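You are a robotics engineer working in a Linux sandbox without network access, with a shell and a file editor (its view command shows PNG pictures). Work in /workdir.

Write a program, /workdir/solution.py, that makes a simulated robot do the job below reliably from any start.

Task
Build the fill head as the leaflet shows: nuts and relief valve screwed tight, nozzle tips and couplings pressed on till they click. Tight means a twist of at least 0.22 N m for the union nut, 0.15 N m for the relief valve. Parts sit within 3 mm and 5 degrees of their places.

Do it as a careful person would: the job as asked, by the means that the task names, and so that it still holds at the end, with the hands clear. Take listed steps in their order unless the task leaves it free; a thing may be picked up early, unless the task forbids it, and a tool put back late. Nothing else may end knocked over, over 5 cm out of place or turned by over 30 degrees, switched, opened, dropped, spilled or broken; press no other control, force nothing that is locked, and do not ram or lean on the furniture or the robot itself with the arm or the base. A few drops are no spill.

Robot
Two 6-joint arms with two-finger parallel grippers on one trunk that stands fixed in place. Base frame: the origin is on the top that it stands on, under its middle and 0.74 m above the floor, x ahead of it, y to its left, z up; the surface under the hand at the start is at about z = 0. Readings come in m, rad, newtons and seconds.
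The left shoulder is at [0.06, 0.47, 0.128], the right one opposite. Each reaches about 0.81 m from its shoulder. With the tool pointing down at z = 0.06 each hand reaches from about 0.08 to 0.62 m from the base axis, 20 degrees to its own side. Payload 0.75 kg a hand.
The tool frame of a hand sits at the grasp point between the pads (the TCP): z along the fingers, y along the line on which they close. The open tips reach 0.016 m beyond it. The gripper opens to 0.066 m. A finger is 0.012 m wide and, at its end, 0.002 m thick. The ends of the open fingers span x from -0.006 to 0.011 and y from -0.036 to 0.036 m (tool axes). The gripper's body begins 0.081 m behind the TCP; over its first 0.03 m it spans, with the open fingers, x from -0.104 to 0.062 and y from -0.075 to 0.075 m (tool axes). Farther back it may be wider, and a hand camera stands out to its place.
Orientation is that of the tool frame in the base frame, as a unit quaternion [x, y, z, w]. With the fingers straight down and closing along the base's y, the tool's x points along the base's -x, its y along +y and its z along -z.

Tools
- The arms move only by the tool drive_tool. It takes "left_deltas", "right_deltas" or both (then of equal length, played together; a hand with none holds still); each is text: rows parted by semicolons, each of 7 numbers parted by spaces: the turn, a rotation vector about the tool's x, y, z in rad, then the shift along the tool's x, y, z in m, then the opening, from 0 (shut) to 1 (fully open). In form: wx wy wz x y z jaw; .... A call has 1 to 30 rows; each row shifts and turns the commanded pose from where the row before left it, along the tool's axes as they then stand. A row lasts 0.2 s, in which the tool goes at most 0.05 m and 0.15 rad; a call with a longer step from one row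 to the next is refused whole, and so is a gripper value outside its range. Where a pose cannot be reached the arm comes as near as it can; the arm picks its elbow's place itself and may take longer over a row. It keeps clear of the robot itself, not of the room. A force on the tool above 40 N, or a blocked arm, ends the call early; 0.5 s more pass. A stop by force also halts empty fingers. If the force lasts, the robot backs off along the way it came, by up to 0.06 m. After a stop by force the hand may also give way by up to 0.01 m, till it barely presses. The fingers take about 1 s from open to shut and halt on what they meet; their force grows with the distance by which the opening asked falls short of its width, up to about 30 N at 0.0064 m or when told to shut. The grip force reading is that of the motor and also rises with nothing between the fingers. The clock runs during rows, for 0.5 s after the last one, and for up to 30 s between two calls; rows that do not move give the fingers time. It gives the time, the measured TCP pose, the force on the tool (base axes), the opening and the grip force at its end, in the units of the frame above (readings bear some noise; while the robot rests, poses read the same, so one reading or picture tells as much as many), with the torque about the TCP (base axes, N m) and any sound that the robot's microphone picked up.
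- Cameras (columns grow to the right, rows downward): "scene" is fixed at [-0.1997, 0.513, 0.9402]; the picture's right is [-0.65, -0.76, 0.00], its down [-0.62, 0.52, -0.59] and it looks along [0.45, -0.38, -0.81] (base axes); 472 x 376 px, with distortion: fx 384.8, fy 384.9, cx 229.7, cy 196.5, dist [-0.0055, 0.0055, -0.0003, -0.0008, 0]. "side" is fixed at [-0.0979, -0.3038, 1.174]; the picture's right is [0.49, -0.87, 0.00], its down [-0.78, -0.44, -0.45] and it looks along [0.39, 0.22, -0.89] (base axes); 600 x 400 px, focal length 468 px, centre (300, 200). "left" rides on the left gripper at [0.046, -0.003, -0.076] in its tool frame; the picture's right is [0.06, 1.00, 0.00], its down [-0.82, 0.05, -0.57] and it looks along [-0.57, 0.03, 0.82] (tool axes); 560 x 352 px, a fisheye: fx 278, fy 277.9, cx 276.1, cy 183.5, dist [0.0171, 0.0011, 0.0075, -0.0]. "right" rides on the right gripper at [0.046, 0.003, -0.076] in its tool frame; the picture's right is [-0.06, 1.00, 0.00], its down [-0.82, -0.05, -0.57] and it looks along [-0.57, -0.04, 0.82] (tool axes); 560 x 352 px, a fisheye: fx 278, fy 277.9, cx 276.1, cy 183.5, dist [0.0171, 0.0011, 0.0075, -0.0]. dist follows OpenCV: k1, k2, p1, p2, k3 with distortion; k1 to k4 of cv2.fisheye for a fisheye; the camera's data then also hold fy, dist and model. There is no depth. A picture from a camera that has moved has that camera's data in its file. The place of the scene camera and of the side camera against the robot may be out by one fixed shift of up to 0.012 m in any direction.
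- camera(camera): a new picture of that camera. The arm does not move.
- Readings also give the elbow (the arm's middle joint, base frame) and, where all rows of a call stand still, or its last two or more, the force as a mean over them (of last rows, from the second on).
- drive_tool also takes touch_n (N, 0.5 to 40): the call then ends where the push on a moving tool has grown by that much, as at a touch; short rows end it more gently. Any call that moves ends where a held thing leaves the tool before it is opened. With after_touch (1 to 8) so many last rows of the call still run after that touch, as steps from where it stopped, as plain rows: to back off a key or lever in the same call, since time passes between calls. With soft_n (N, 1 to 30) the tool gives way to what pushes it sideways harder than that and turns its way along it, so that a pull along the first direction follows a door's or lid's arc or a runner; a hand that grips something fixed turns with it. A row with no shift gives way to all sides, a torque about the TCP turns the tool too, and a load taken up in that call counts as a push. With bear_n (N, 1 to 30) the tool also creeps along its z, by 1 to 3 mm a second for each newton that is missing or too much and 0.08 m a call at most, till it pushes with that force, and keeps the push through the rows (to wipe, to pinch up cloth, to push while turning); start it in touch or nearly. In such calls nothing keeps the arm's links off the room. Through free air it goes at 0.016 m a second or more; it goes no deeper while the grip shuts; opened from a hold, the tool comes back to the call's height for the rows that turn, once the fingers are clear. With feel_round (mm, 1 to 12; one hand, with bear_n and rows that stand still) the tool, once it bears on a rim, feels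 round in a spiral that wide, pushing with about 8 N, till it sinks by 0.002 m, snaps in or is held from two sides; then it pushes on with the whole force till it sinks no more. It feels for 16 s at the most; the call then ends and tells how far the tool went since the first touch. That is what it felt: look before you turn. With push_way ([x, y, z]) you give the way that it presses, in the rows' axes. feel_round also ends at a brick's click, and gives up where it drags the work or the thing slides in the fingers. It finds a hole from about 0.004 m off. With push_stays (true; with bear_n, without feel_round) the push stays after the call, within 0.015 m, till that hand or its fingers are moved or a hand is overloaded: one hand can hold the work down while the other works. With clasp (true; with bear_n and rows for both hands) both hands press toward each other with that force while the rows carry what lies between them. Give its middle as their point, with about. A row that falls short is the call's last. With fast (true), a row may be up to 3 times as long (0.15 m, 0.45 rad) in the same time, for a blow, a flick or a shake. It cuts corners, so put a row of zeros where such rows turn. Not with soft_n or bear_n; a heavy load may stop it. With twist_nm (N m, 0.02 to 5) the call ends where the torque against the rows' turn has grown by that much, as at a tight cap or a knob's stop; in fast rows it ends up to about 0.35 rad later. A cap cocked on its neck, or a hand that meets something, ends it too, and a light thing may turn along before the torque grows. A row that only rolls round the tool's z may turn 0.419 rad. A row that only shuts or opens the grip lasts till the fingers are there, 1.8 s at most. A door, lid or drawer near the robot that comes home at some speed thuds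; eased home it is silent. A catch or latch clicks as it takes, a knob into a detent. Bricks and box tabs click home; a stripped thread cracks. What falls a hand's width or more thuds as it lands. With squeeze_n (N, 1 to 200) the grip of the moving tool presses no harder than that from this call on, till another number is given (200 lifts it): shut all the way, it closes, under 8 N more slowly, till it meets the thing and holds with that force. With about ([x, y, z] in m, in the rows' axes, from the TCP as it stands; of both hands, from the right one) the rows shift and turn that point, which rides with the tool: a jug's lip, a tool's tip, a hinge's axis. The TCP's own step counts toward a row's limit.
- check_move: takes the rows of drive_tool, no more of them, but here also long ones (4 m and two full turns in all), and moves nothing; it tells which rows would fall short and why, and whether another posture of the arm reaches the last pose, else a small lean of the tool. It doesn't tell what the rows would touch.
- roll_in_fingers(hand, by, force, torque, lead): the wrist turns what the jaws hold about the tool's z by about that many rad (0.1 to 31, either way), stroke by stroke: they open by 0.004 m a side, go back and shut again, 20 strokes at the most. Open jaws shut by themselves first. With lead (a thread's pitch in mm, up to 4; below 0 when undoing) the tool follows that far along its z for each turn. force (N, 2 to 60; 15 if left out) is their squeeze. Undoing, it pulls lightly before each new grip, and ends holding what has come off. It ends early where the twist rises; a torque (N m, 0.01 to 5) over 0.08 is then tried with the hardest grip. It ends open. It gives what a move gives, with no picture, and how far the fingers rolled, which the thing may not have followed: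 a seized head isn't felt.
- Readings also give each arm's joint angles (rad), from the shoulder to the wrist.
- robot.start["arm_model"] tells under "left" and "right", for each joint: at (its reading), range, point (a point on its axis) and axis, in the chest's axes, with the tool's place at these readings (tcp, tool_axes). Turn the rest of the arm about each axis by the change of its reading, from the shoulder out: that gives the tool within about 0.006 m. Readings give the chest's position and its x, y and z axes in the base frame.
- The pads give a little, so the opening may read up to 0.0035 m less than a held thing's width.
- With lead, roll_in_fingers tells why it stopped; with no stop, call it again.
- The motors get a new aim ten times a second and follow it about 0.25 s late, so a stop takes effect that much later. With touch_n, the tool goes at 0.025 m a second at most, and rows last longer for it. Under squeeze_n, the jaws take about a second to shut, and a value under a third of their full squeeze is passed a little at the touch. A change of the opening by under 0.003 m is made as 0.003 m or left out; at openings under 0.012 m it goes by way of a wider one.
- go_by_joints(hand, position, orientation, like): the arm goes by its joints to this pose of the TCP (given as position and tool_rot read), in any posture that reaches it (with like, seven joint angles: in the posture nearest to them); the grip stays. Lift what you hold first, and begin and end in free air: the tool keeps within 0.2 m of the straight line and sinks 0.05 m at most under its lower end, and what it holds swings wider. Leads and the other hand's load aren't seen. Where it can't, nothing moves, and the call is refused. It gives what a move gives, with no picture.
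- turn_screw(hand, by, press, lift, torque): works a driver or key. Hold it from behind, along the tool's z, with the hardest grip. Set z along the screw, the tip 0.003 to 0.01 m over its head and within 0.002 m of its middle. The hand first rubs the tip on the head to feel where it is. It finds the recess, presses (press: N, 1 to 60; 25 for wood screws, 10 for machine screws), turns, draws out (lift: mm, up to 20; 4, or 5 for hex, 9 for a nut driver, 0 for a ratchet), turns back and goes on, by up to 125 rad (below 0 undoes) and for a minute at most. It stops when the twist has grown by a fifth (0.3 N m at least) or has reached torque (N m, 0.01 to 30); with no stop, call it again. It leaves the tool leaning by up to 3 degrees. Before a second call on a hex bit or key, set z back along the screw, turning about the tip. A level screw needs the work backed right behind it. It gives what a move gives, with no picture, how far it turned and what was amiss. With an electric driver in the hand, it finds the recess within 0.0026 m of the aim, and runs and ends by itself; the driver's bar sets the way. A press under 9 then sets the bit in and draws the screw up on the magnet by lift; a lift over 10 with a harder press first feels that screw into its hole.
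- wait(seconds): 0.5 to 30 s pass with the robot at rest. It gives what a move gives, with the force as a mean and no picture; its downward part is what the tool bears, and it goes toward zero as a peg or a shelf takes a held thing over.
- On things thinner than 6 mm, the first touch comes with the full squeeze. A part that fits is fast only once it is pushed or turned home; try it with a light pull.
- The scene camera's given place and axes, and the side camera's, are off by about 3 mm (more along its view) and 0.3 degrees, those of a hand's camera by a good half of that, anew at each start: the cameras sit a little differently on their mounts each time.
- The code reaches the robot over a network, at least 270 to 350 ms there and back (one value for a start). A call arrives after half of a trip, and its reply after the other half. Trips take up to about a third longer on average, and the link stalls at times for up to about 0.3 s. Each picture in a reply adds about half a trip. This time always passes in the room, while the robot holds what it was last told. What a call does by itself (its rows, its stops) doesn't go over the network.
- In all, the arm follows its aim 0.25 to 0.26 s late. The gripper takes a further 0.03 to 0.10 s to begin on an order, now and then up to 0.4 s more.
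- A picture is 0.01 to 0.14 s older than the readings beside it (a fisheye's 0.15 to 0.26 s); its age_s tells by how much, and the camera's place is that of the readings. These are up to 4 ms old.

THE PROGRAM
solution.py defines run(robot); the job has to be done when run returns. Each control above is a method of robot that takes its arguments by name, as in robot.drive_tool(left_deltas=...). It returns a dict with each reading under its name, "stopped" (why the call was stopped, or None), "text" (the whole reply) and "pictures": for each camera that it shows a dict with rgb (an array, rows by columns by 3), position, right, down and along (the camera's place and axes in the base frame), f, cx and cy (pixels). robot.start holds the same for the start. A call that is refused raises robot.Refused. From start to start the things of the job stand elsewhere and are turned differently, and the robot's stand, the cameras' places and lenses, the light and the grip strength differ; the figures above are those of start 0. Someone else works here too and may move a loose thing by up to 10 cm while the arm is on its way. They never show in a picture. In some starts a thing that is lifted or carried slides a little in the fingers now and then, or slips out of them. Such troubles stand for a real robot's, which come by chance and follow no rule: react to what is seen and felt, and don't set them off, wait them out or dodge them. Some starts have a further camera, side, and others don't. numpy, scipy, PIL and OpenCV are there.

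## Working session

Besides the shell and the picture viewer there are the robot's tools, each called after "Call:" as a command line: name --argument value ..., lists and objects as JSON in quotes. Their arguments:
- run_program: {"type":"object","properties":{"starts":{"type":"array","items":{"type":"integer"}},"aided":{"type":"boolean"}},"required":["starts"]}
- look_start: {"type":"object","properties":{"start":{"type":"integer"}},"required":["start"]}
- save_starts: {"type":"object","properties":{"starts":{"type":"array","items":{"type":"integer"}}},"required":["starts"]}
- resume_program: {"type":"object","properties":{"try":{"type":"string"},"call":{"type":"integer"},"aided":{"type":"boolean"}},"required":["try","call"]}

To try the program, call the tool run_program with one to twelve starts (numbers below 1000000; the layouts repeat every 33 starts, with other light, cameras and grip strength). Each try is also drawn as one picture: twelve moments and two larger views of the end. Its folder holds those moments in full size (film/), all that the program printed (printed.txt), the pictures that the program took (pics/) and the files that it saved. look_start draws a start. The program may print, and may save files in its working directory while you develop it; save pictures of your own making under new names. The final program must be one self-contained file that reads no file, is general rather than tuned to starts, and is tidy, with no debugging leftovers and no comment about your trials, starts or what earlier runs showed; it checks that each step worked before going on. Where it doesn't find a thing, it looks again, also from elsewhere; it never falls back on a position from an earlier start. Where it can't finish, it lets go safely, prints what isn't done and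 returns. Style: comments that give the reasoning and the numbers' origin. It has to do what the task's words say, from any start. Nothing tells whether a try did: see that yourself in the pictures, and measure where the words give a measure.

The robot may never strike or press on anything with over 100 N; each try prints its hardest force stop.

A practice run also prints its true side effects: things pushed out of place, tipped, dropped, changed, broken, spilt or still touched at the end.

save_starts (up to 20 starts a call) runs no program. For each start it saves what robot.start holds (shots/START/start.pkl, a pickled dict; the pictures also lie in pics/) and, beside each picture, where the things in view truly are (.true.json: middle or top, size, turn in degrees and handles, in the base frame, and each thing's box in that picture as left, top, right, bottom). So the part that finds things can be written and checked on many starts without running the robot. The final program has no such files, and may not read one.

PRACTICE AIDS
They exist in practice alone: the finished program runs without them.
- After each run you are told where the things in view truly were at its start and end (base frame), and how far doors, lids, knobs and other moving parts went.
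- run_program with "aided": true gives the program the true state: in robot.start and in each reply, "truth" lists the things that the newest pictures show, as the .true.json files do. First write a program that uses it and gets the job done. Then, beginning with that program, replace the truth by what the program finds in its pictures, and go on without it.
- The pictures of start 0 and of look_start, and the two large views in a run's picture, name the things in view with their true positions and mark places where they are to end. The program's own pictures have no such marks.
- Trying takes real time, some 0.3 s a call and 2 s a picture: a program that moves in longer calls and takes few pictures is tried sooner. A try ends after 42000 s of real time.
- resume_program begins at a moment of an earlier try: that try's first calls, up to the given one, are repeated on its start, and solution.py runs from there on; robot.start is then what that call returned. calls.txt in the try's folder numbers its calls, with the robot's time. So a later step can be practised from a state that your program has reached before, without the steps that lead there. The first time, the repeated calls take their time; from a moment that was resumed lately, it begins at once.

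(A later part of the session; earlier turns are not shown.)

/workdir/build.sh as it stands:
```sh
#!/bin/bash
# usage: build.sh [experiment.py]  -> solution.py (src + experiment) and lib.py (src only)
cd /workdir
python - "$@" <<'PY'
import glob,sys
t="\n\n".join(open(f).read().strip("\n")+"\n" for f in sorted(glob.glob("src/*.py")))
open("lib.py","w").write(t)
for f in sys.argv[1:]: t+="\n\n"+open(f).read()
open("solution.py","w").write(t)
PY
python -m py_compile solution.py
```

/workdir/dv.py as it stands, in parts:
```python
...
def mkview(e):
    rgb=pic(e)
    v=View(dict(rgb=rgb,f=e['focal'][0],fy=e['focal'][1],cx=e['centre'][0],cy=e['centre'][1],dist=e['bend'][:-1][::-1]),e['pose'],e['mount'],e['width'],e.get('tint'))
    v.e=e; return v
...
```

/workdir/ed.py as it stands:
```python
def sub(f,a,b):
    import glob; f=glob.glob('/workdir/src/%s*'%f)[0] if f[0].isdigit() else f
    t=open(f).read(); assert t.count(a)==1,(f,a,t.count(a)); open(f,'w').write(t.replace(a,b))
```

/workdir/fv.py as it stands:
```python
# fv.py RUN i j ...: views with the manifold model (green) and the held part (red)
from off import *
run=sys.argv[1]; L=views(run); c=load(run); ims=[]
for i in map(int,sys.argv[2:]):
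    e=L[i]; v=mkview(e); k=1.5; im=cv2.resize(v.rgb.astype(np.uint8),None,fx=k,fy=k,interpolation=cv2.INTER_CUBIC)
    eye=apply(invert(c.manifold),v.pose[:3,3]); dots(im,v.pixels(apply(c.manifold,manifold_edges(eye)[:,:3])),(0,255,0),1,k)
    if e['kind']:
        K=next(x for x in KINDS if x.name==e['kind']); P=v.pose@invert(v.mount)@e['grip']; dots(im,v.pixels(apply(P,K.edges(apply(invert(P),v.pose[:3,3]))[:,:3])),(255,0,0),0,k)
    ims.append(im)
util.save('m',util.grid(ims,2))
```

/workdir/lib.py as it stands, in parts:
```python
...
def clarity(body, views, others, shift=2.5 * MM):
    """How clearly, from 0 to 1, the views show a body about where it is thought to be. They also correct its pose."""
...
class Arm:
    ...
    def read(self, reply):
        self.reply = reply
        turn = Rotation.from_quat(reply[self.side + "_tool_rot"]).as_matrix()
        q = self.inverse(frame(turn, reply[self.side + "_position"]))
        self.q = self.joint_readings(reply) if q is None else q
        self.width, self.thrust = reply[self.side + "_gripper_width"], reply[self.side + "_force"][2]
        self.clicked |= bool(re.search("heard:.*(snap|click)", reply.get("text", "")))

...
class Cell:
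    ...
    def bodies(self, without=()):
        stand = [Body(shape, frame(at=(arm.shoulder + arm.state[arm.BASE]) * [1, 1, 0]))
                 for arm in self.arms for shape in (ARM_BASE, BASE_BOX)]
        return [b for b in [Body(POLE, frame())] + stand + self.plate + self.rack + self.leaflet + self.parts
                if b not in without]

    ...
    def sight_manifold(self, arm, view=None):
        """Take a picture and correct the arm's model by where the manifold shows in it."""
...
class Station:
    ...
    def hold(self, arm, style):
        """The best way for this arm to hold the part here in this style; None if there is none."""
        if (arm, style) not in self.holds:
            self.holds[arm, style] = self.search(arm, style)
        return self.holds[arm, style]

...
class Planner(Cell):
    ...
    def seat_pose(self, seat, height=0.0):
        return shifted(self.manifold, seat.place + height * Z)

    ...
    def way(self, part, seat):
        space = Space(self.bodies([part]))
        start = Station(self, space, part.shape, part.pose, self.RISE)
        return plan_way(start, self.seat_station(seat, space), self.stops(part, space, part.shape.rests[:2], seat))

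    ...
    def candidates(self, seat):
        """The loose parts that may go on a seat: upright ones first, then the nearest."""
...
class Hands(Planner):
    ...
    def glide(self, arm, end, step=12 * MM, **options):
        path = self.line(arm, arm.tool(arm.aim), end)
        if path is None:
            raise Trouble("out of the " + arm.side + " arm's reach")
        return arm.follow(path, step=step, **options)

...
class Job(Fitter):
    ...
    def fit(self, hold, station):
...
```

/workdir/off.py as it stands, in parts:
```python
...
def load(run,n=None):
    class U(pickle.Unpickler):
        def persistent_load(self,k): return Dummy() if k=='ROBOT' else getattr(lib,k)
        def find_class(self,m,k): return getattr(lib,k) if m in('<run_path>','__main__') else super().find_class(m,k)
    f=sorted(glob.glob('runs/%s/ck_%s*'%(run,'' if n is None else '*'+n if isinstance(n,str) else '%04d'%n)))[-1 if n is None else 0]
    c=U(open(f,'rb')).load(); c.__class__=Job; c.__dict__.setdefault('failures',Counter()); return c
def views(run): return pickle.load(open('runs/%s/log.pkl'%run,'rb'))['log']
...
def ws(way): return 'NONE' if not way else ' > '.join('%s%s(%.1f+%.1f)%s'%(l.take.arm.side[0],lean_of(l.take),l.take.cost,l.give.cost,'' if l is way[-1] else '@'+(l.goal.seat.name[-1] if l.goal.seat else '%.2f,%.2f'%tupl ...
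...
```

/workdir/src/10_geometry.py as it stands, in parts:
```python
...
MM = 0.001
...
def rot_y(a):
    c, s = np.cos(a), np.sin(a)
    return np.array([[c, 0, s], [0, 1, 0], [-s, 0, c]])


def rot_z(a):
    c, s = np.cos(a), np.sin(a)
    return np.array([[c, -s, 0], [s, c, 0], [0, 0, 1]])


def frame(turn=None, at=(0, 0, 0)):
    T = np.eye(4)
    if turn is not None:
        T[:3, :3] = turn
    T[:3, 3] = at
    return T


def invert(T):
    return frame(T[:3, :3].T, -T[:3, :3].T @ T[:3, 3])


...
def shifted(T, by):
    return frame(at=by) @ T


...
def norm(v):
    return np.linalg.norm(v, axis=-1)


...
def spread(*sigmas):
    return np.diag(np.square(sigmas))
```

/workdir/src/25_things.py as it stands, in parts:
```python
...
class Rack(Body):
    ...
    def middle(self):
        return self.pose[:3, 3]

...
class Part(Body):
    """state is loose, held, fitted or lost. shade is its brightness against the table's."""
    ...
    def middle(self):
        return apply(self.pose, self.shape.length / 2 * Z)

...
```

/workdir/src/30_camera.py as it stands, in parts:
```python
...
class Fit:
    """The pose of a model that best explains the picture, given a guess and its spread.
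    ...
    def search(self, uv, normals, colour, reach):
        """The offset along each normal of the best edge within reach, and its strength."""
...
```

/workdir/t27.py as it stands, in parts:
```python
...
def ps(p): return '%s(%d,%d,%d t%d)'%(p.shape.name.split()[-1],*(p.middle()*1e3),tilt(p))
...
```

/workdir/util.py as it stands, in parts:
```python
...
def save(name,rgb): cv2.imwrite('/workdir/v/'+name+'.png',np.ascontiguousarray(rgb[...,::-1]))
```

View /workdir/v/m.png

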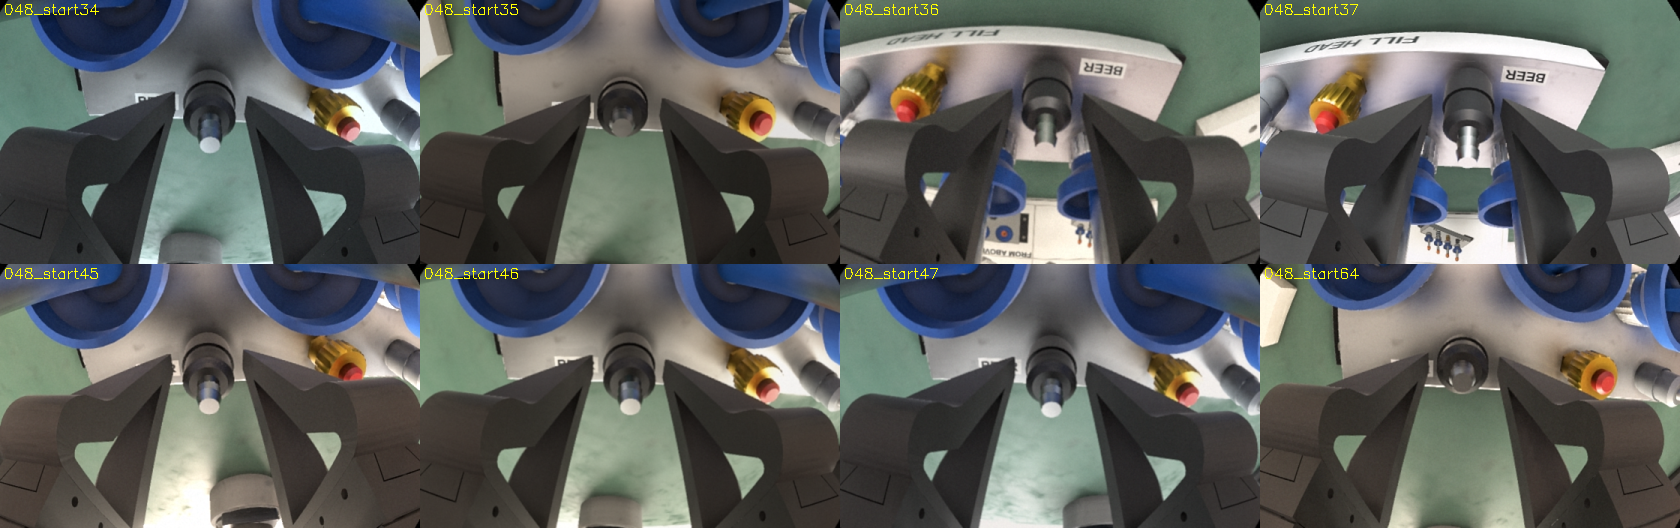

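```bash
cd /workdir; n=$(grep -n "isn't seen on its seat" runs/048_start36/trace.txt | head -1 | cut -d: -f1); sed -n "$((n-42)),$((n+16))p" runs/048_start36/trace.txt | cut -c1-125
```

```text
SINK nozzle tip 0.2 of -1.0 F17
  1151 2498s r [ 184 -133   15] off [ 2.4 -1.   4.6] w27.4 g0 F [ 4  4 14] Mz -0.08 stops so far: 1, the hardest at 40 N
  1152 2501s r [ 183 -133   53] off [-1.4  0.1 -2.4] w27.9 g0 F [ 1 -1 -6] Mz -0.03 stops so far: 1, the hardest at 40 N
    v224 sight_manifold n0 sh0.00 q0.00 d [0. 0. 0.] ax [0. 0. 0.]
    v224 fit_of n57 sh0.98 q0.95 d [-1.1 -0.3  0.9] ax [ 0.1  0.6 -0. ]
    v224 fit_of n51 sh0.81 q0.77 d [-1.   0.5 -3.9] ax [ 0.8 -3.8  0.1]
WAY nozzle tip 3 [ 179. -140.   12.] r-12(1.1+1.2)
  1154 2505s r [ 181 -138   64] off [1.9 0.  3.5] w27.9 g0 F [0 1 4] Mz 0.06 stops so far: 1, the hardest at 40 N
    v225 sight_manifold n47 sh0.50 q0.49 d [-0.8  1.8  1.5] ax [-0.  -0.2 -0. ]
    v225 fit_of n59 sh1.00 q0.97 d [-0.4 -0.7  0.7] ax [ 0.2 -0.1  0. ]
    v225 fit_of n48 sh0.79 q0.77 d [-0.6 -1.6 -5. ] ax [0.5 1.6 0. ]
  1156 2508s r [ 180 -140   25] off [ 1.4 -0.7  0.1] w27.9 g0 F [1 1 4] Mz 0.04 stops so far: 1, the hardest at 40 N
  1157 2510s r [ 178 -139   26] off [-1.4  0.5  0.6] w27.9 g0 F [0 2 4] Mz 0.00 stops so far: 1, the hardest at 40 N
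  1158 2512s r [ 179 -140   24] off [-0.2 -0.5 -0.6] w27.9 g0 F [0 2 5] Mz 0.08 stops so far: 1, the hardest at 40 N
  1159 2513s r [ 179 -140   21] off [-0.4 -0.3 -0.4] w27.9 g0 F [0 3 5] Mz 0.04 stops so far: 1, the hardest at 40 N
  1160 2514s r [ 179 -140   20] off [-0.5 -0.6 -0.9] w16.9 g33 F [-1 -1  6] Mz 0.02 stops so far: 1, the hardest at 40 N
  1161 2517s r [ 179 -141   58] off [ 0.4 -1.2 -2.7] w16.9 g33 F [-1  1 -6] Mz -0.01 stops so far: 1, the hardest at 40 N
    v226 held n63 q0.78/0.79 pad [-1.  -0.2  1. ] lean 1.4 
  1163 2521s r [340 -14 194] off [ 1.1  2.3 -0.2] w16.9 g33 F [ 8 14  5] Mz -0.01 stops so far: 1, the hardest at 40 N
  1164 2522s r [339 -16 183] off [-0.2 -0.1 -1.1] w16.9 g33 F [ 9 14  5] Mz 0.00 stops so far: 1, the hardest at 40 N
    v227 sight_manifold n73 sh0.94 q0.83 d [0.1 0.2 0.6] ax [ 0.1 -0.1 -0. ]
    v227 held n51 q0.67/0.67 
  1166 2525s r [338 -16 184] off [-1.6 -0.2  0.4] w16.9 g33 F [ 7 14  3] Mz -0.01 stops so far: 1, the hardest at 40 N
  1167 2526s r [338 -15 184] off [-0.7  0.8 -0.4] w16.9 g33 F [ 8 16  4] Mz -0.03 stops so far: 1, the hardest at 40 N
  1168 2528s r [340 -16 183] off [ 0.6  0.1 -0.5] w16.9 g33 F [ 9 14  4] Mz -0.04 stops so far: 1, the hardest at 40 N
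  1169 2529s r [340 -17 177] off [ 0.4 -1.3  1. ] w16.9 g33 F [ 9 14  4] Mz -0.01 stops so far: 1, the hardest at 40 N
  1170 2531s r [340 -17 177] off [ 0.5 -1.2  5. ] w16.9 g34 F [ 7 13  5] Mz -0.03 stops so far: 1, the hardest at 40 N
SINK nozzle tip 8.3 of 7.0 F5
  1171 2532s r [339 -18 176] off [-0.2 -1.9  0.4] w16.9 g33 F [-1 -2  5] Mz 0.00 stops so far: 1, the hardest at 40 N
  1172 2533s r [339 -18 176] off [-0.9 -2.7  0.6] w16.9 g33 F [ 0  0 12] Mz 0.02 stops so far: 1, the hardest at 40 N
  1173 2534s r [338 -19 172] off [-2.6 -3.8 -2.6] w16.8 g33 F [ 2  3 15] Mz -0.02 stops so far: 1, the hardest at 40 N
  1174 2536s r [338 -19 172] off [-3.9 -4.8  0.9] w16.8 g33 F [ 1  2 22] Mz 0.01 stops so far: 1, the hardest at 40 N
  1175 2537s r [337 -19 172] off [-5.5 -6.1  0.6] w16.8 g33 F [-4 -3 18] Mz 0.01 stops so far: 1, the hardest at 40 N
  1176 2538s r [337 -19 171] off [-6.9 -7.3  0.6] w16.8 g33 F [-10 -11  19] Mz -0.04 stops so far: 1, the hardest at 40 N
  1177 2540s r [337 -19 169] off [-7.7 -8.8 -1.6] w16.6 g33 F [ -7 -10  19] Mz 0.06 stops so far: 1, the hardest at 40 N
  1178 2541s r [337 -19 164] off [-7.7 -8.6 -3.5] w16.4 g32 F [-3  0 25] Mz 0.08 stops so far: 1, the hardest at 40 N
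  1179 2543s r [337 -19 151] off [ -1.7  -3.  -13.3] w11.9 g33 F [ 9 13 -3] Mz 0.02 stops so far: 1, the hardest at 40 N
PUSH clicked False
  1180 2544s r [337 -19 162] off [-1.8 -3.  -2.2] w27.9 g0 F [ 5  7 -1] Mz 0.06 stops so far: 1, the hardest at 40 N
  1181 2546s r [338 -18 179] off [-1.5 -2.   0.9] w27.9 g0 F [ 0 -1 -5] Mz -0.03 stops so far: 1, the hardest at 40 N
    v228 sight_manifold n66 sh0.94 q0.82 d [ 0.2 -0.1 -0.1] ax [-0. -0. -0.]
    v228 gauge n23 sh0.35 q0.33 d [ -1.2  -0.8 -11.5] ax [-1.8 -1.6 -0. ]
TROUBLE the nozzle tip 3 isn't seen on its seat < gauge fit bring step assemble
=== checkpoint 1182 trouble
  1183 2548s r [337 -19 194] off [-0.2 -0.7  0.4] w27.9 g0 F [ 0 -2 -5] Mz 0.02 stops so far: 1, the hardest at 40 N
  1184 2551s r [340 -17 209] off [ 0.8 -0.9  0.3] w27.9 g0 F [ 8 13  3] Mz 0.02 stops so far: 1, the hardest at 40 N
    v229 sight_manifold n89 sh0.97 q0.80 d [-0.  -0.5  0.1] ax [-0.1  0.1 -0. ]
  1186 2554s r [341 -16 179] off [2.  0.6 0.9] w27.9 g0 F [2 1 4] Mz -0.02 stops so far: 1, the hardest at 40 N
    v230 sight_manifold n75 sh0.95 q0.83 d [-0.3  0.1  0.6] ax [ 0. -0. -0.]
    v230 gauge n14 sh0.22 q0.22 d [-1.3  0.2 -3.3] ax [-1.   0.4 -0. ]
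TROUBLE the nozzle tip 3 isn't seen on its seat < gauge inspect recover assemble run
  1188 2557s r [341 -16 207] off [-0.4 -0.1 -2.1] w27.9 g0 F [ 0 -1 -6] Mz 0.02 stops so far: 1, the hardest at 40 N
INSPECT False
  1189 2562s r [ 299 -601  272] off [-0.7 -0.5  2.3] w27.9 g0 F [ 6 -3  3] Mz 0.03 stops so far: 1, the hardest at 40 N
  1190 2568s l [242 202 227] off [ 1.6  2.3 -3. ] w66.0 g0 F [-1  2  0] Mz 0.01 stops so far: 1, the hardest at 40 N
    v231 sight_manifold n150 sh0.96 q0.83 d [ 0.4  0.9 -0.6] ax [ 0.  -0.1 -0. ]
  1192 2574s l [241 198 232] off [ 1.3 -2.3  1.8] w66.0 g0 F [-3  5 -3] Mz 0.00 stops so far: 1, the hardest at 40 N
    v232 sight_manifold n266 sh0.86 q0.69 d [0.1 1.  0. ] ax [-0.1 -0.1 -0. ]
  1194 2579s l [240 199 231] off [-0.2 -0.6  0.7] w66.0 g0 F [ 5 -7  3] Mz -0.07 stops so far: 1, the hardest at 40 N
```

```bash
cd /workdir; python fv.py 048_start36 227 228 229 230; python - <<'E'
from PIL import Image
im=Image.open('/workdir/v/m.png'); W,H=im.size; o=Image.new('RGB',(1600,480))
for k,(x,y) in enumerate([(0,0),(W//2,0),(0,H//2),(W//2,H//2)]): o.paste(im.crop((x+290,y+30,x+540,y+330)).resize((400,480),Image.BICUBIC),(400*k,0))
o.save('/workdir/v/m.png')
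E
```

```text
(no output)
```

View /workdir/v/m.png

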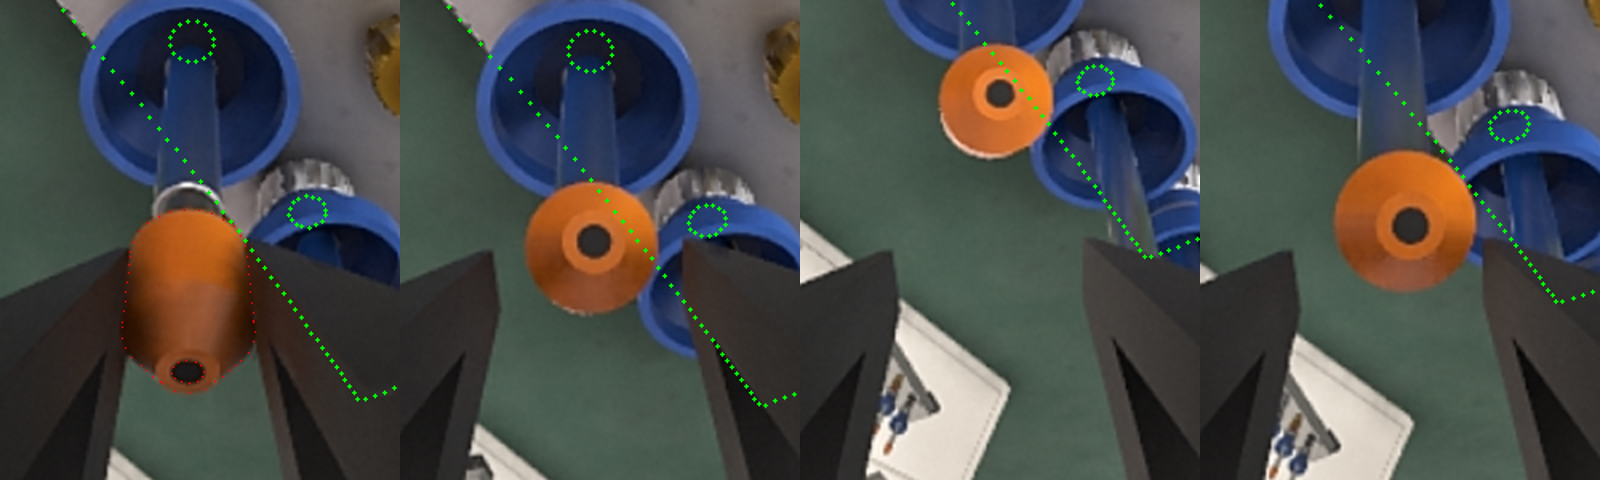

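```bash
cd /workdir; cat > e13.py <<'E'
from ed import sub
sub('65','''    def inspect(self, seat):
        """Whether a look from close by shows a part on this seat."""''','''    def perched(self, seat, view):
        """The part that this picture shows stuck askew on top of what it should go on, if there is one."""
        covariance, fits = spread(0.15, 0.15, 0.01, 1.5 * MM, 1.5 * MM, 3 * MM), []
        # It hangs on the very top or on the shoulder below a tube's spigot.
        for depth, tilt, azimuth in product((2 * MM, 12 * MM), (0.25, 0.55), np.arange(6) * np.pi / 3):
            pose = self.seat_pose(seat, max(seat.entry - depth, seat.rest)) @ frame(rot_z(azimuth) @ rot_y(tilt))
            fits.append(Fit(view, invert(view.pose) @ pose, covariance, seat.kind.edges))
        best = max(fits, key=lambda fit: fit.quality)
        return [Part(seat.kind, view.pose @ best.pose)] if best.matched >= 20 and best.quality > 0.55 else []

    def inspect(self, seat):
        """Whether a look from close by shows a part on this seat."""''')
sub('65','''        self.sight_manifold(hold.arm)
        self.glide(hold.arm, shifted(hold.tool, 10 * MM * Z))''','''        view = self.sight_manifold(hold.arm)
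        self.glide(hold.arm, shifted(hold.tool, 10 * MM * Z))''')
sub('65','''            seat.part.state, seat.part = "lost", None
''','''            seat.part.state, seat.part = "lost", None
            self.parts += self.perched(seat, view)
''')
sub('58','''        """The loose parts that may go on a seat: upright ones first, then the nearest."""''','''        """The loose parts that may go on a seat: one that is perched on it, upright ones, then the nearest."""''')
sub('58','''        return sorted(parts, key=lambda part: (part.pose[2, 2] < 0.99, norm(part.middle() - self.seat_pose(seat)[:3, 3])))''','''        away = {part: norm((part.middle() - self.seat_pose(seat)[:3, 3])[:2]) for part in parts}
        return sorted(parts, key=lambda part: (away[part] > 20 * MM, part.pose[2, 2] < 0.99, away[part]))''')
E
PYTHONPATH=. python e13.py; ./build.sh x_dev.py; grep -n -B8 "INSPECT False" runs/04[578]_*/trace.txt | grep -E "sight_manifold|TROUBLE" | cut -c1-110; cat > t46.py <<'E'
from t27 import *
def per(run,i,k):
    c=load(run,'trouble'); L=views(run); v=mkview(L[i]); fits=[]; _i=Fit.__init__
    def init(f,*a,**k): _i(f,*a,**k); fits.append(f)
    Fit.__init__=init; t=time.time(); r=c.perched(c.seats[k],v); Fit.__init__=_i
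    print(run,i,c.seats[k].name,[(ps(p),np.round((p.pose-c.seat_pose(c.seats[k]))[:3,3]*1e3)) for p in r],*['%.2f/%d'%(f.quality,f.matched) for f in sorted(fits,key=lambda f:-f.quality)[:3]],'%.1fs'%(time.time()-t)); return c,L,r
c,L,r=per('048_start36',229,14); per('048_start36',230,14); per('048_start36',228,14)
for k in (2,6,10,13,15,17,0): per('048_start36',229,k)
V=[mkview(L[i]) for i in range(231,267)]; c.parts=[p for p in c.parts if p.state!='lost' and p is not c.seats[14].part]; c.seats[14].part=None
p=r[0]; print(clarity(p,V,c.bodies(),1.5e-3),ps(p)); c.parts.append(p); print([ps(x) for x in c.candidates(c.seats[14])]); print(ws(c.way(p,c.seats[14])))
E
python t46.py
```

```text
runs/047_start44/trace.txt-1812-    v208 sight_manifold n76 sh0.96 q0.88 d [-0.6 -0.1  0.5] ax [ 0.1 -0.  -0. 
runs/047_start44/trace.txt-1814-    v209 sight_manifold n76 sh0.97 q0.85 d [0.2 0.5 0.3] ax [ 0.  -0.1 -0. ]
runs/047_start44/trace.txt-1816-TROUBLE the nozzle tip 3 isn't seen on its seat < gauge inspect press step ass
runs/047_start44/trace.txt-1822-    v210 sight_manifold n87 sh0.91 q0.84 d [-0.4 -0.5  0.1] ax [ 0.1  0.1 -0. 
runs/047_start44/trace.txt-1824-    v211 sight_manifold n87 sh0.95 q0.82 d [0.2 0.6 0.2] ax [-0.  -0.1 -0. ]
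runs/047_start44/trace.txt-1826-TROUBLE the nozzle tip 3 isn't seen on its seat < gauge inspect recover assemb
runs/048_start36/trace.txt-2019-    v229 sight_manifold n89 sh0.97 q0.80 d [-0.  -0.5  0.1] ax [-0.1  0.1 -0. 
runs/048_start36/trace.txt-2021-    v230 sight_manifold n75 sh0.95 q0.83 d [-0.3  0.1  0.6] ax [ 0. -0. -0.]
runs/048_start36/trace.txt-2023-TROUBLE the nozzle tip 3 isn't seen on its seat < gauge inspect recover assemb
runs/048_start36/trace.txt-2601-    v350 sight_manifold n206 sh0.96 q0.85 d [-0.2  0.3  0.3] ax [-0.  -0.1 -0.
runs/048_start36/trace.txt-2603-    v351 sight_manifold n182 sh0.92 q0.81 d [-0.3 -0.1 -0.1] ax [ 0.  0. -0.]
runs/048_start36/trace.txt-2605-TROUBLE the nozzle tip 3 isn't seen on its seat < gauge inspect recover assemb
048_start36 229 nozzle tip 3 [('tip(334,-22,164 t40)', array([-0., -0.,  8.]))] 0.97/59 0.97/59 0.97/59 1.0s
048_start36 230 nozzle tip 3 [('tip(334,-21,164 t41)', array([-0., -0.,  8.]))] 0.97/59 0.97/60 0.97/60 1.0s
048_start36 228 nozzle tip 3 [('tip(334,-22,164 t41)', array([ 0., -0.,  7.]))] 0.97/61 0.97/61 0.97/61 1.1s
048_start36 229 fill tube 3 [('tube(339,-16,99 t2)', array([ 1.,  1., -3.]))] 0.56/56 0.55/61 0.54/54 1.5s
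048_start36 229 union nut 3 [] 0.32/23 0.31/23 0.28/21 0.8s
048_start36 229 can bell 3 [] 0.32/41 0.32/41 0.31/33 1.6s
048_start36 229 nozzle tip 4 [] 0.00/0 0.00/0 0.00/0 0.0s
048_start36 229 nozzle tip 2 [] 0.00/0 0.00/0 0.00/0 0.0s
048_start36 229 grey coupling on GAS [] 0.00/0 0.00/0 0.00/0 0.0s
048_start36 229 relief valve [('valve(289,14,72 t2)', array([ 2., -5.,  7.]))] 0.87/28 0.86/28 0.86/28 1.0s
0.7683446679388096 tip(335,-21,164 t41)
['tip(335,-21,164 t41)', 'tip(199,-126,8 t90)', 'tip(137,-138,8 t89)', 'tip(546,-322,8 t89)', 'tip(470,-431,8 t90)']
r12(0.6+0.5)
```

```bash
cd /workdir; cat > e14.py <<'E'
from ed import sub
sub('65','''        return [Part(seat.kind, view.pose @ best.pose)] if best.matched >= 20 and best.quality > 0.55 else []''','''        pose = view.pose @ best.pose
        askew = pose[2, 2] < np.cos(0.15) or (pose - self.seat_pose(seat, seat.rest))[2, 3] > 20 * MM
        return [Part(seat.kind, pose)] if askew and best.matched >= 20 and best.quality > 0.55 else []''')
sub('65','''"""The part that this picture shows stuck askew on top of what it should go on, if there is one."""''','''"""A list of the part, if any, that this picture shows stuck on top of what it should go on."""''')
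E
PYTHONPATH=. python e14.py; ./build.sh x_dev.py; sed -i '/^c,L,r=per/,$d' t46.py; cat >> t46.py <<'E'
for a in [('048_start36',229,14),('048_start36',350,14),('047_start44',208,14),('047_start44',210,14)]: per(*a)
E
python t46.py; for r in 048_start35 048_start47 048_start64 048_start36; do grep -B6 -A1 "TROUBLE.*slipped" runs/$r/trace.txt | grep -v "sight_manifold" | cut -c1-140 | tail -9; done
```

```text
048_start36 229 nozzle tip 3 [('tip(334,-22,164 t40)', array([-0., -0.,  8.]))] 0.97/59 0.97/59 0.97/59 1.3s
048_start36 350 nozzle tip 3 [] 0.43/35 0.41/29 0.39/26 1.3s
047_start44 208 nozzle tip 3 [] 0.50/35 0.46/32 0.45/32 1.2s
047_start44 210 nozzle tip 3 [] 0.39/27 0.38/24 0.35/23 1.2s
--
    v146 fit_of n58 sh0.87 q0.83 d [ 0.1 -1.5 -0.8] ax [-0.5  0.3 -0. ]
    v146 fit_of n40 sh0.48 q0.46 d [-0.2 -1.6 -0.7] ax [ 0.7 -0.2  0. ]
  569 1281s r [140  21  26] off [-0.8  0.6  0.2] w43.9 g0 F [1 2 4] Mz 0.01 
  570 1282s r [140  21  26] off [-0.1  0.5 -0. ] w43.9 g0 F [1 2 3] Mz -0.03 
  571 1284s r [139  20  21] off [-1.3 -0.1 -1.1] w43.9 g0 F [0 3 3] Mz -0.03 
  572 1285s r [139  20  20] off [-1.8 -0.2 -1.9] w32.4 g33 F [ 0 -1  5] Mz -0.01 
TROUBLE the union nut has slipped out of the fingers < check_load send follow glide take
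  573 1288s r [137  20  59] off [0. 0. 0.] w0.0 g24 F [-1  1  1] Mz -0.01 stopped in row 9 (right hand): the held thing left the tool; the c
--
    v165 fit_of n50 sh0.75 q0.70 d [-0.1 -1.5 -0.3] ax [-0.3  0.7  0. ]
    v165 fit_of n40 sh0.48 q0.45 d [-0.2 -2.7  0.3] ax [-0.2  0.4  0. ]
  710 1658s l [298 367  28] off [ 0.7 -1.9  1.2] w42.3 g0 F [ 1 -2  4] Mz 0.10 
  711 1660s l [297 369  26] off [-0.6  0.2 -0. ] w42.3 g0 F [ 2 -1  3] Mz 0.10 
  712 1661s l [297 368  22] off [-0.1 -0.3 -0.1] w42.3 g0 F [ 2 -2  3] Mz 0.10 
  713 1663s l [297 368  22] off [-0.2 -0.1 -0.3] w33.3 g33 F [ 2 -3  6] Mz 0.10 
TROUBLE the union nut has slipped out of the fingers < check_load send follow glide take
  714 1665s l [297 369  62] off [0. 0. 0.] w0.0 g25 F [-2  1  0] Mz -0.09 stopped in row 7 (left hand): the held thing left the tool; the co
  268 637s r [220 -69  27] off [-0.9  0.5  0.2] w43.7 g0 F [0 0 3] Mz -0.12 
  269 638s r [222 -70  26] off [ 1.  -0.1 -0.9] w43.7 g0 F [0 1 5] Mz -0.10 
  270 640s r [221 -71  26] off [ 0.6 -1.3 -0.9] w43.7 g0 F [0 2 3] Mz -0.12 
  271 642s r [221 -69  27] off [0.4 0.3 0.3] w43.7 g0 F [0 2 4] Mz -0.06 
  272 643s r [221 -69  24] off [-0.2  0.7  0.9] w43.7 g0 F [0 2 5] Mz -0.13 
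  273 644s r [220 -69  23] off [-0.7  1.   0.4] w33.4 g29 F [-1  0  6] Mz -0.04 
TROUBLE the union nut has slipped out of the fingers < check_load send follow glide take
  274 647s r [221 -68  61] off [0. 0. 0.] w0.0 g17 F [ 0 -2  0] Mz 0.06 stopped in row 8 (right hand): the held thing left the tool; the com
    v49 fit_of n82 sh0.91 q0.79 d [-0.1  0.5 -0.7] ax [0.3 0.5 0.3]
  110 278s r [ 238 -275   21] off [-0.4  0.4 -1.6] w36.0 g0 F [2 2 5] Mz 0.10 
  111 279s r [ 239 -276   18] off [ 0.5 -0.2 -1. ] w36.0 g0 F [2 1 4] Mz 0.12 
  112 280s r [ 239 -276   18] off [ 0.1 -0.5 -1.3] w24.6 g33 F [0 0 4] Mz -0.03 
  113 283s r [ 240 -276   57] off [ 1.6 -0.  -1.6] w24.6 g33 F [ 0  0 -7] Mz -0.08 
    v50 held n61 q0.86/0.86 pad [ 0.3 -0.  -1. ] lean 0.7 
TROUBLE the relief valve has slipped out of the fingers < check_load send follow travel go_to
  115 287s r [ 309 -222  206] off [0. 0. 0.] w0.0 g26 F [2 1 2] Mz -0.01 heard: thud, thud stopped in row 12 (right hand): the held thing le
```

```bash
cd /workdir; cat > sl.py <<'E'
import sys,re,collections
N=collections.Counter()
for run in sys.argv[1:]:
    L=open('runs/%s/trace.txt'%run).read().split('\n'); way=''; o=[]; k=0
    for i,l in enumerate(L):
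        if l.startswith('WAY') and 'None' not in l and 'NONE' not in l: way=l; k+=1
        if l.startswith('TROUBLE') and 'slipped' in l:
            st=way.split(']')[1].split('(')[0].strip(); ph=l.split('<')[1].split()[3:]
            o.append('#%d %s %s %s %s'%(k,l.split()[3],st,'/'.join(ph),re.search(r'row \d+',L[i+1])[0] if 'row' in L[i+1] else ''))
    slid=sum('SLID' in l for l in L)
    print(run[:3],run[9:],'slid',slid,' | '.join(o))
E
python sl.py $(ls runs | grep -E '^04[3578]')
```

```text
043 15 slid 3 
043 16 slid 1 
043 17 slid 2 
043 18 slid 3 
043 19 slid 0 
043 20 slid 2 
043 21 slid 1 
043 22 slid 4 
045 23 slid 1 
045 24 slid 1 
045 25 slid 2 
045 26 slid 0 
045 27 slid 3 #11 nut l-25 travel/go_to row 6 | #25 tip l-12 push/fit row 2 | #31 has r37 travel/go_to row 5
045 28 slid 0 
045 52 slid 3 
045 55 slid 2 
047 29 slid 1 #8 nut r-25 travel/go_to row 4
047 30 slid 1 #9 nut l-25 travel/go_to row 8
047 31 slid 5 
047 32 slid 2 
047 42 slid 0 
047 43 slid 1 
047 44 slid 4 #23 tip r12 push/fit row 2
047 88 slid 0 
048 34 slid 0 
048 35 slid 3 #8 nut r-37 travel/go_to row 5 | #9 nut r-25 glide/take row 9
048 36 slid 4 #1 valve r-62 travel/go_to row 12
048 37 slid 1 
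048 45 slid 0 
048 46 slid 0 
048 47 slid 3 #7 nut l-25 glide/take row 7 | #10 nut l-37 glide/take row 7
048 64 slid 3 #8 nut r-25 glide/take row 8
```

```bash
cd /workdir && ls && cat build.sh && wc -l src/*.py
```

```text
D.pkl
__pycache__
a1.py
a10.py
a11.py
a12.py
a2.py
a3.py
a4.py
a5.py
a6.py
a7.py
a8.py
a9.py
base0.py
build.sh
bv.py
cv.py
dev.py
dv.py
e1.py
e10.py
e11.py
e12.py
e13.py
e14.py
e2.py
e3.py
e4.py
e5.py
e6.py
e7.py
e8.py
e9.py
ed.py
ev.sh
fake.py
fitshape.py
fr.py
fv.py
kin0.py
lib.py
lv.py
off.py
old_press.py
ov.py
pics
pl.py
poses.pkl
pu.py
py.py
pz.py
runs
seg.sh
shots
sk.py
sl.py
solution.py
src
st.py
start0
sv.py
sw.py
sz.py
t1.py
t10.py
t11.py
t12.py
t13.py
t14.py
t2.py
t20.py
t21.py
t22.py
t23.py
t24.py
t25.py
t26.py
t27.py
t28.py
t3.py
t30.py
t31.py
t32.py
t33.py
t34.py
t35.py
t36.py
t37.py
t38.py
t39.py
t4.py
t40.py
t41.py
t42.py
t43.py
t44.py
t45.py
t46.py
t5.py
t6.py
t7.py
t8.py
t9.py
tt.sh
un.py
util.py
v
x_base.py
x_close.py
x_dev.py
x_drop.py
x_e.py
x_h.py
x_probe.py
x_survey.py
#!/bin/bash
# usage: build.sh [experiment.py]  -> solution.py (src + experiment) and lib.py (src only)
cd /workdir
python - "$@" <<'PY'
import glob,sys
t="\n\n".join(open(f).read().strip("\n")+"\n" for f in sorted(glob.glob("src/*.py")))
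open("lib.py","w").write(t)
for f in sys.argv[1:]: t+="\n\n"+open(f).read()
open("solution.py","w").write(t)
PY
python -m py_compile solution.py
   108 src/10_geometry.py
   127 src/20_shapes.py
   232 src/25_things.py
   199 src/30_camera.py
   213 src/35_plan.py
   306 src/40_arm.py
    91 src/45_space.py
   241 src/50_cell.py
   153 src/55_grasps.py
    99 src/58_ways.py
   178 src/60_hands.py
   172 src/65_fitting.py
   122 src/70_job.py
  2241 total
```

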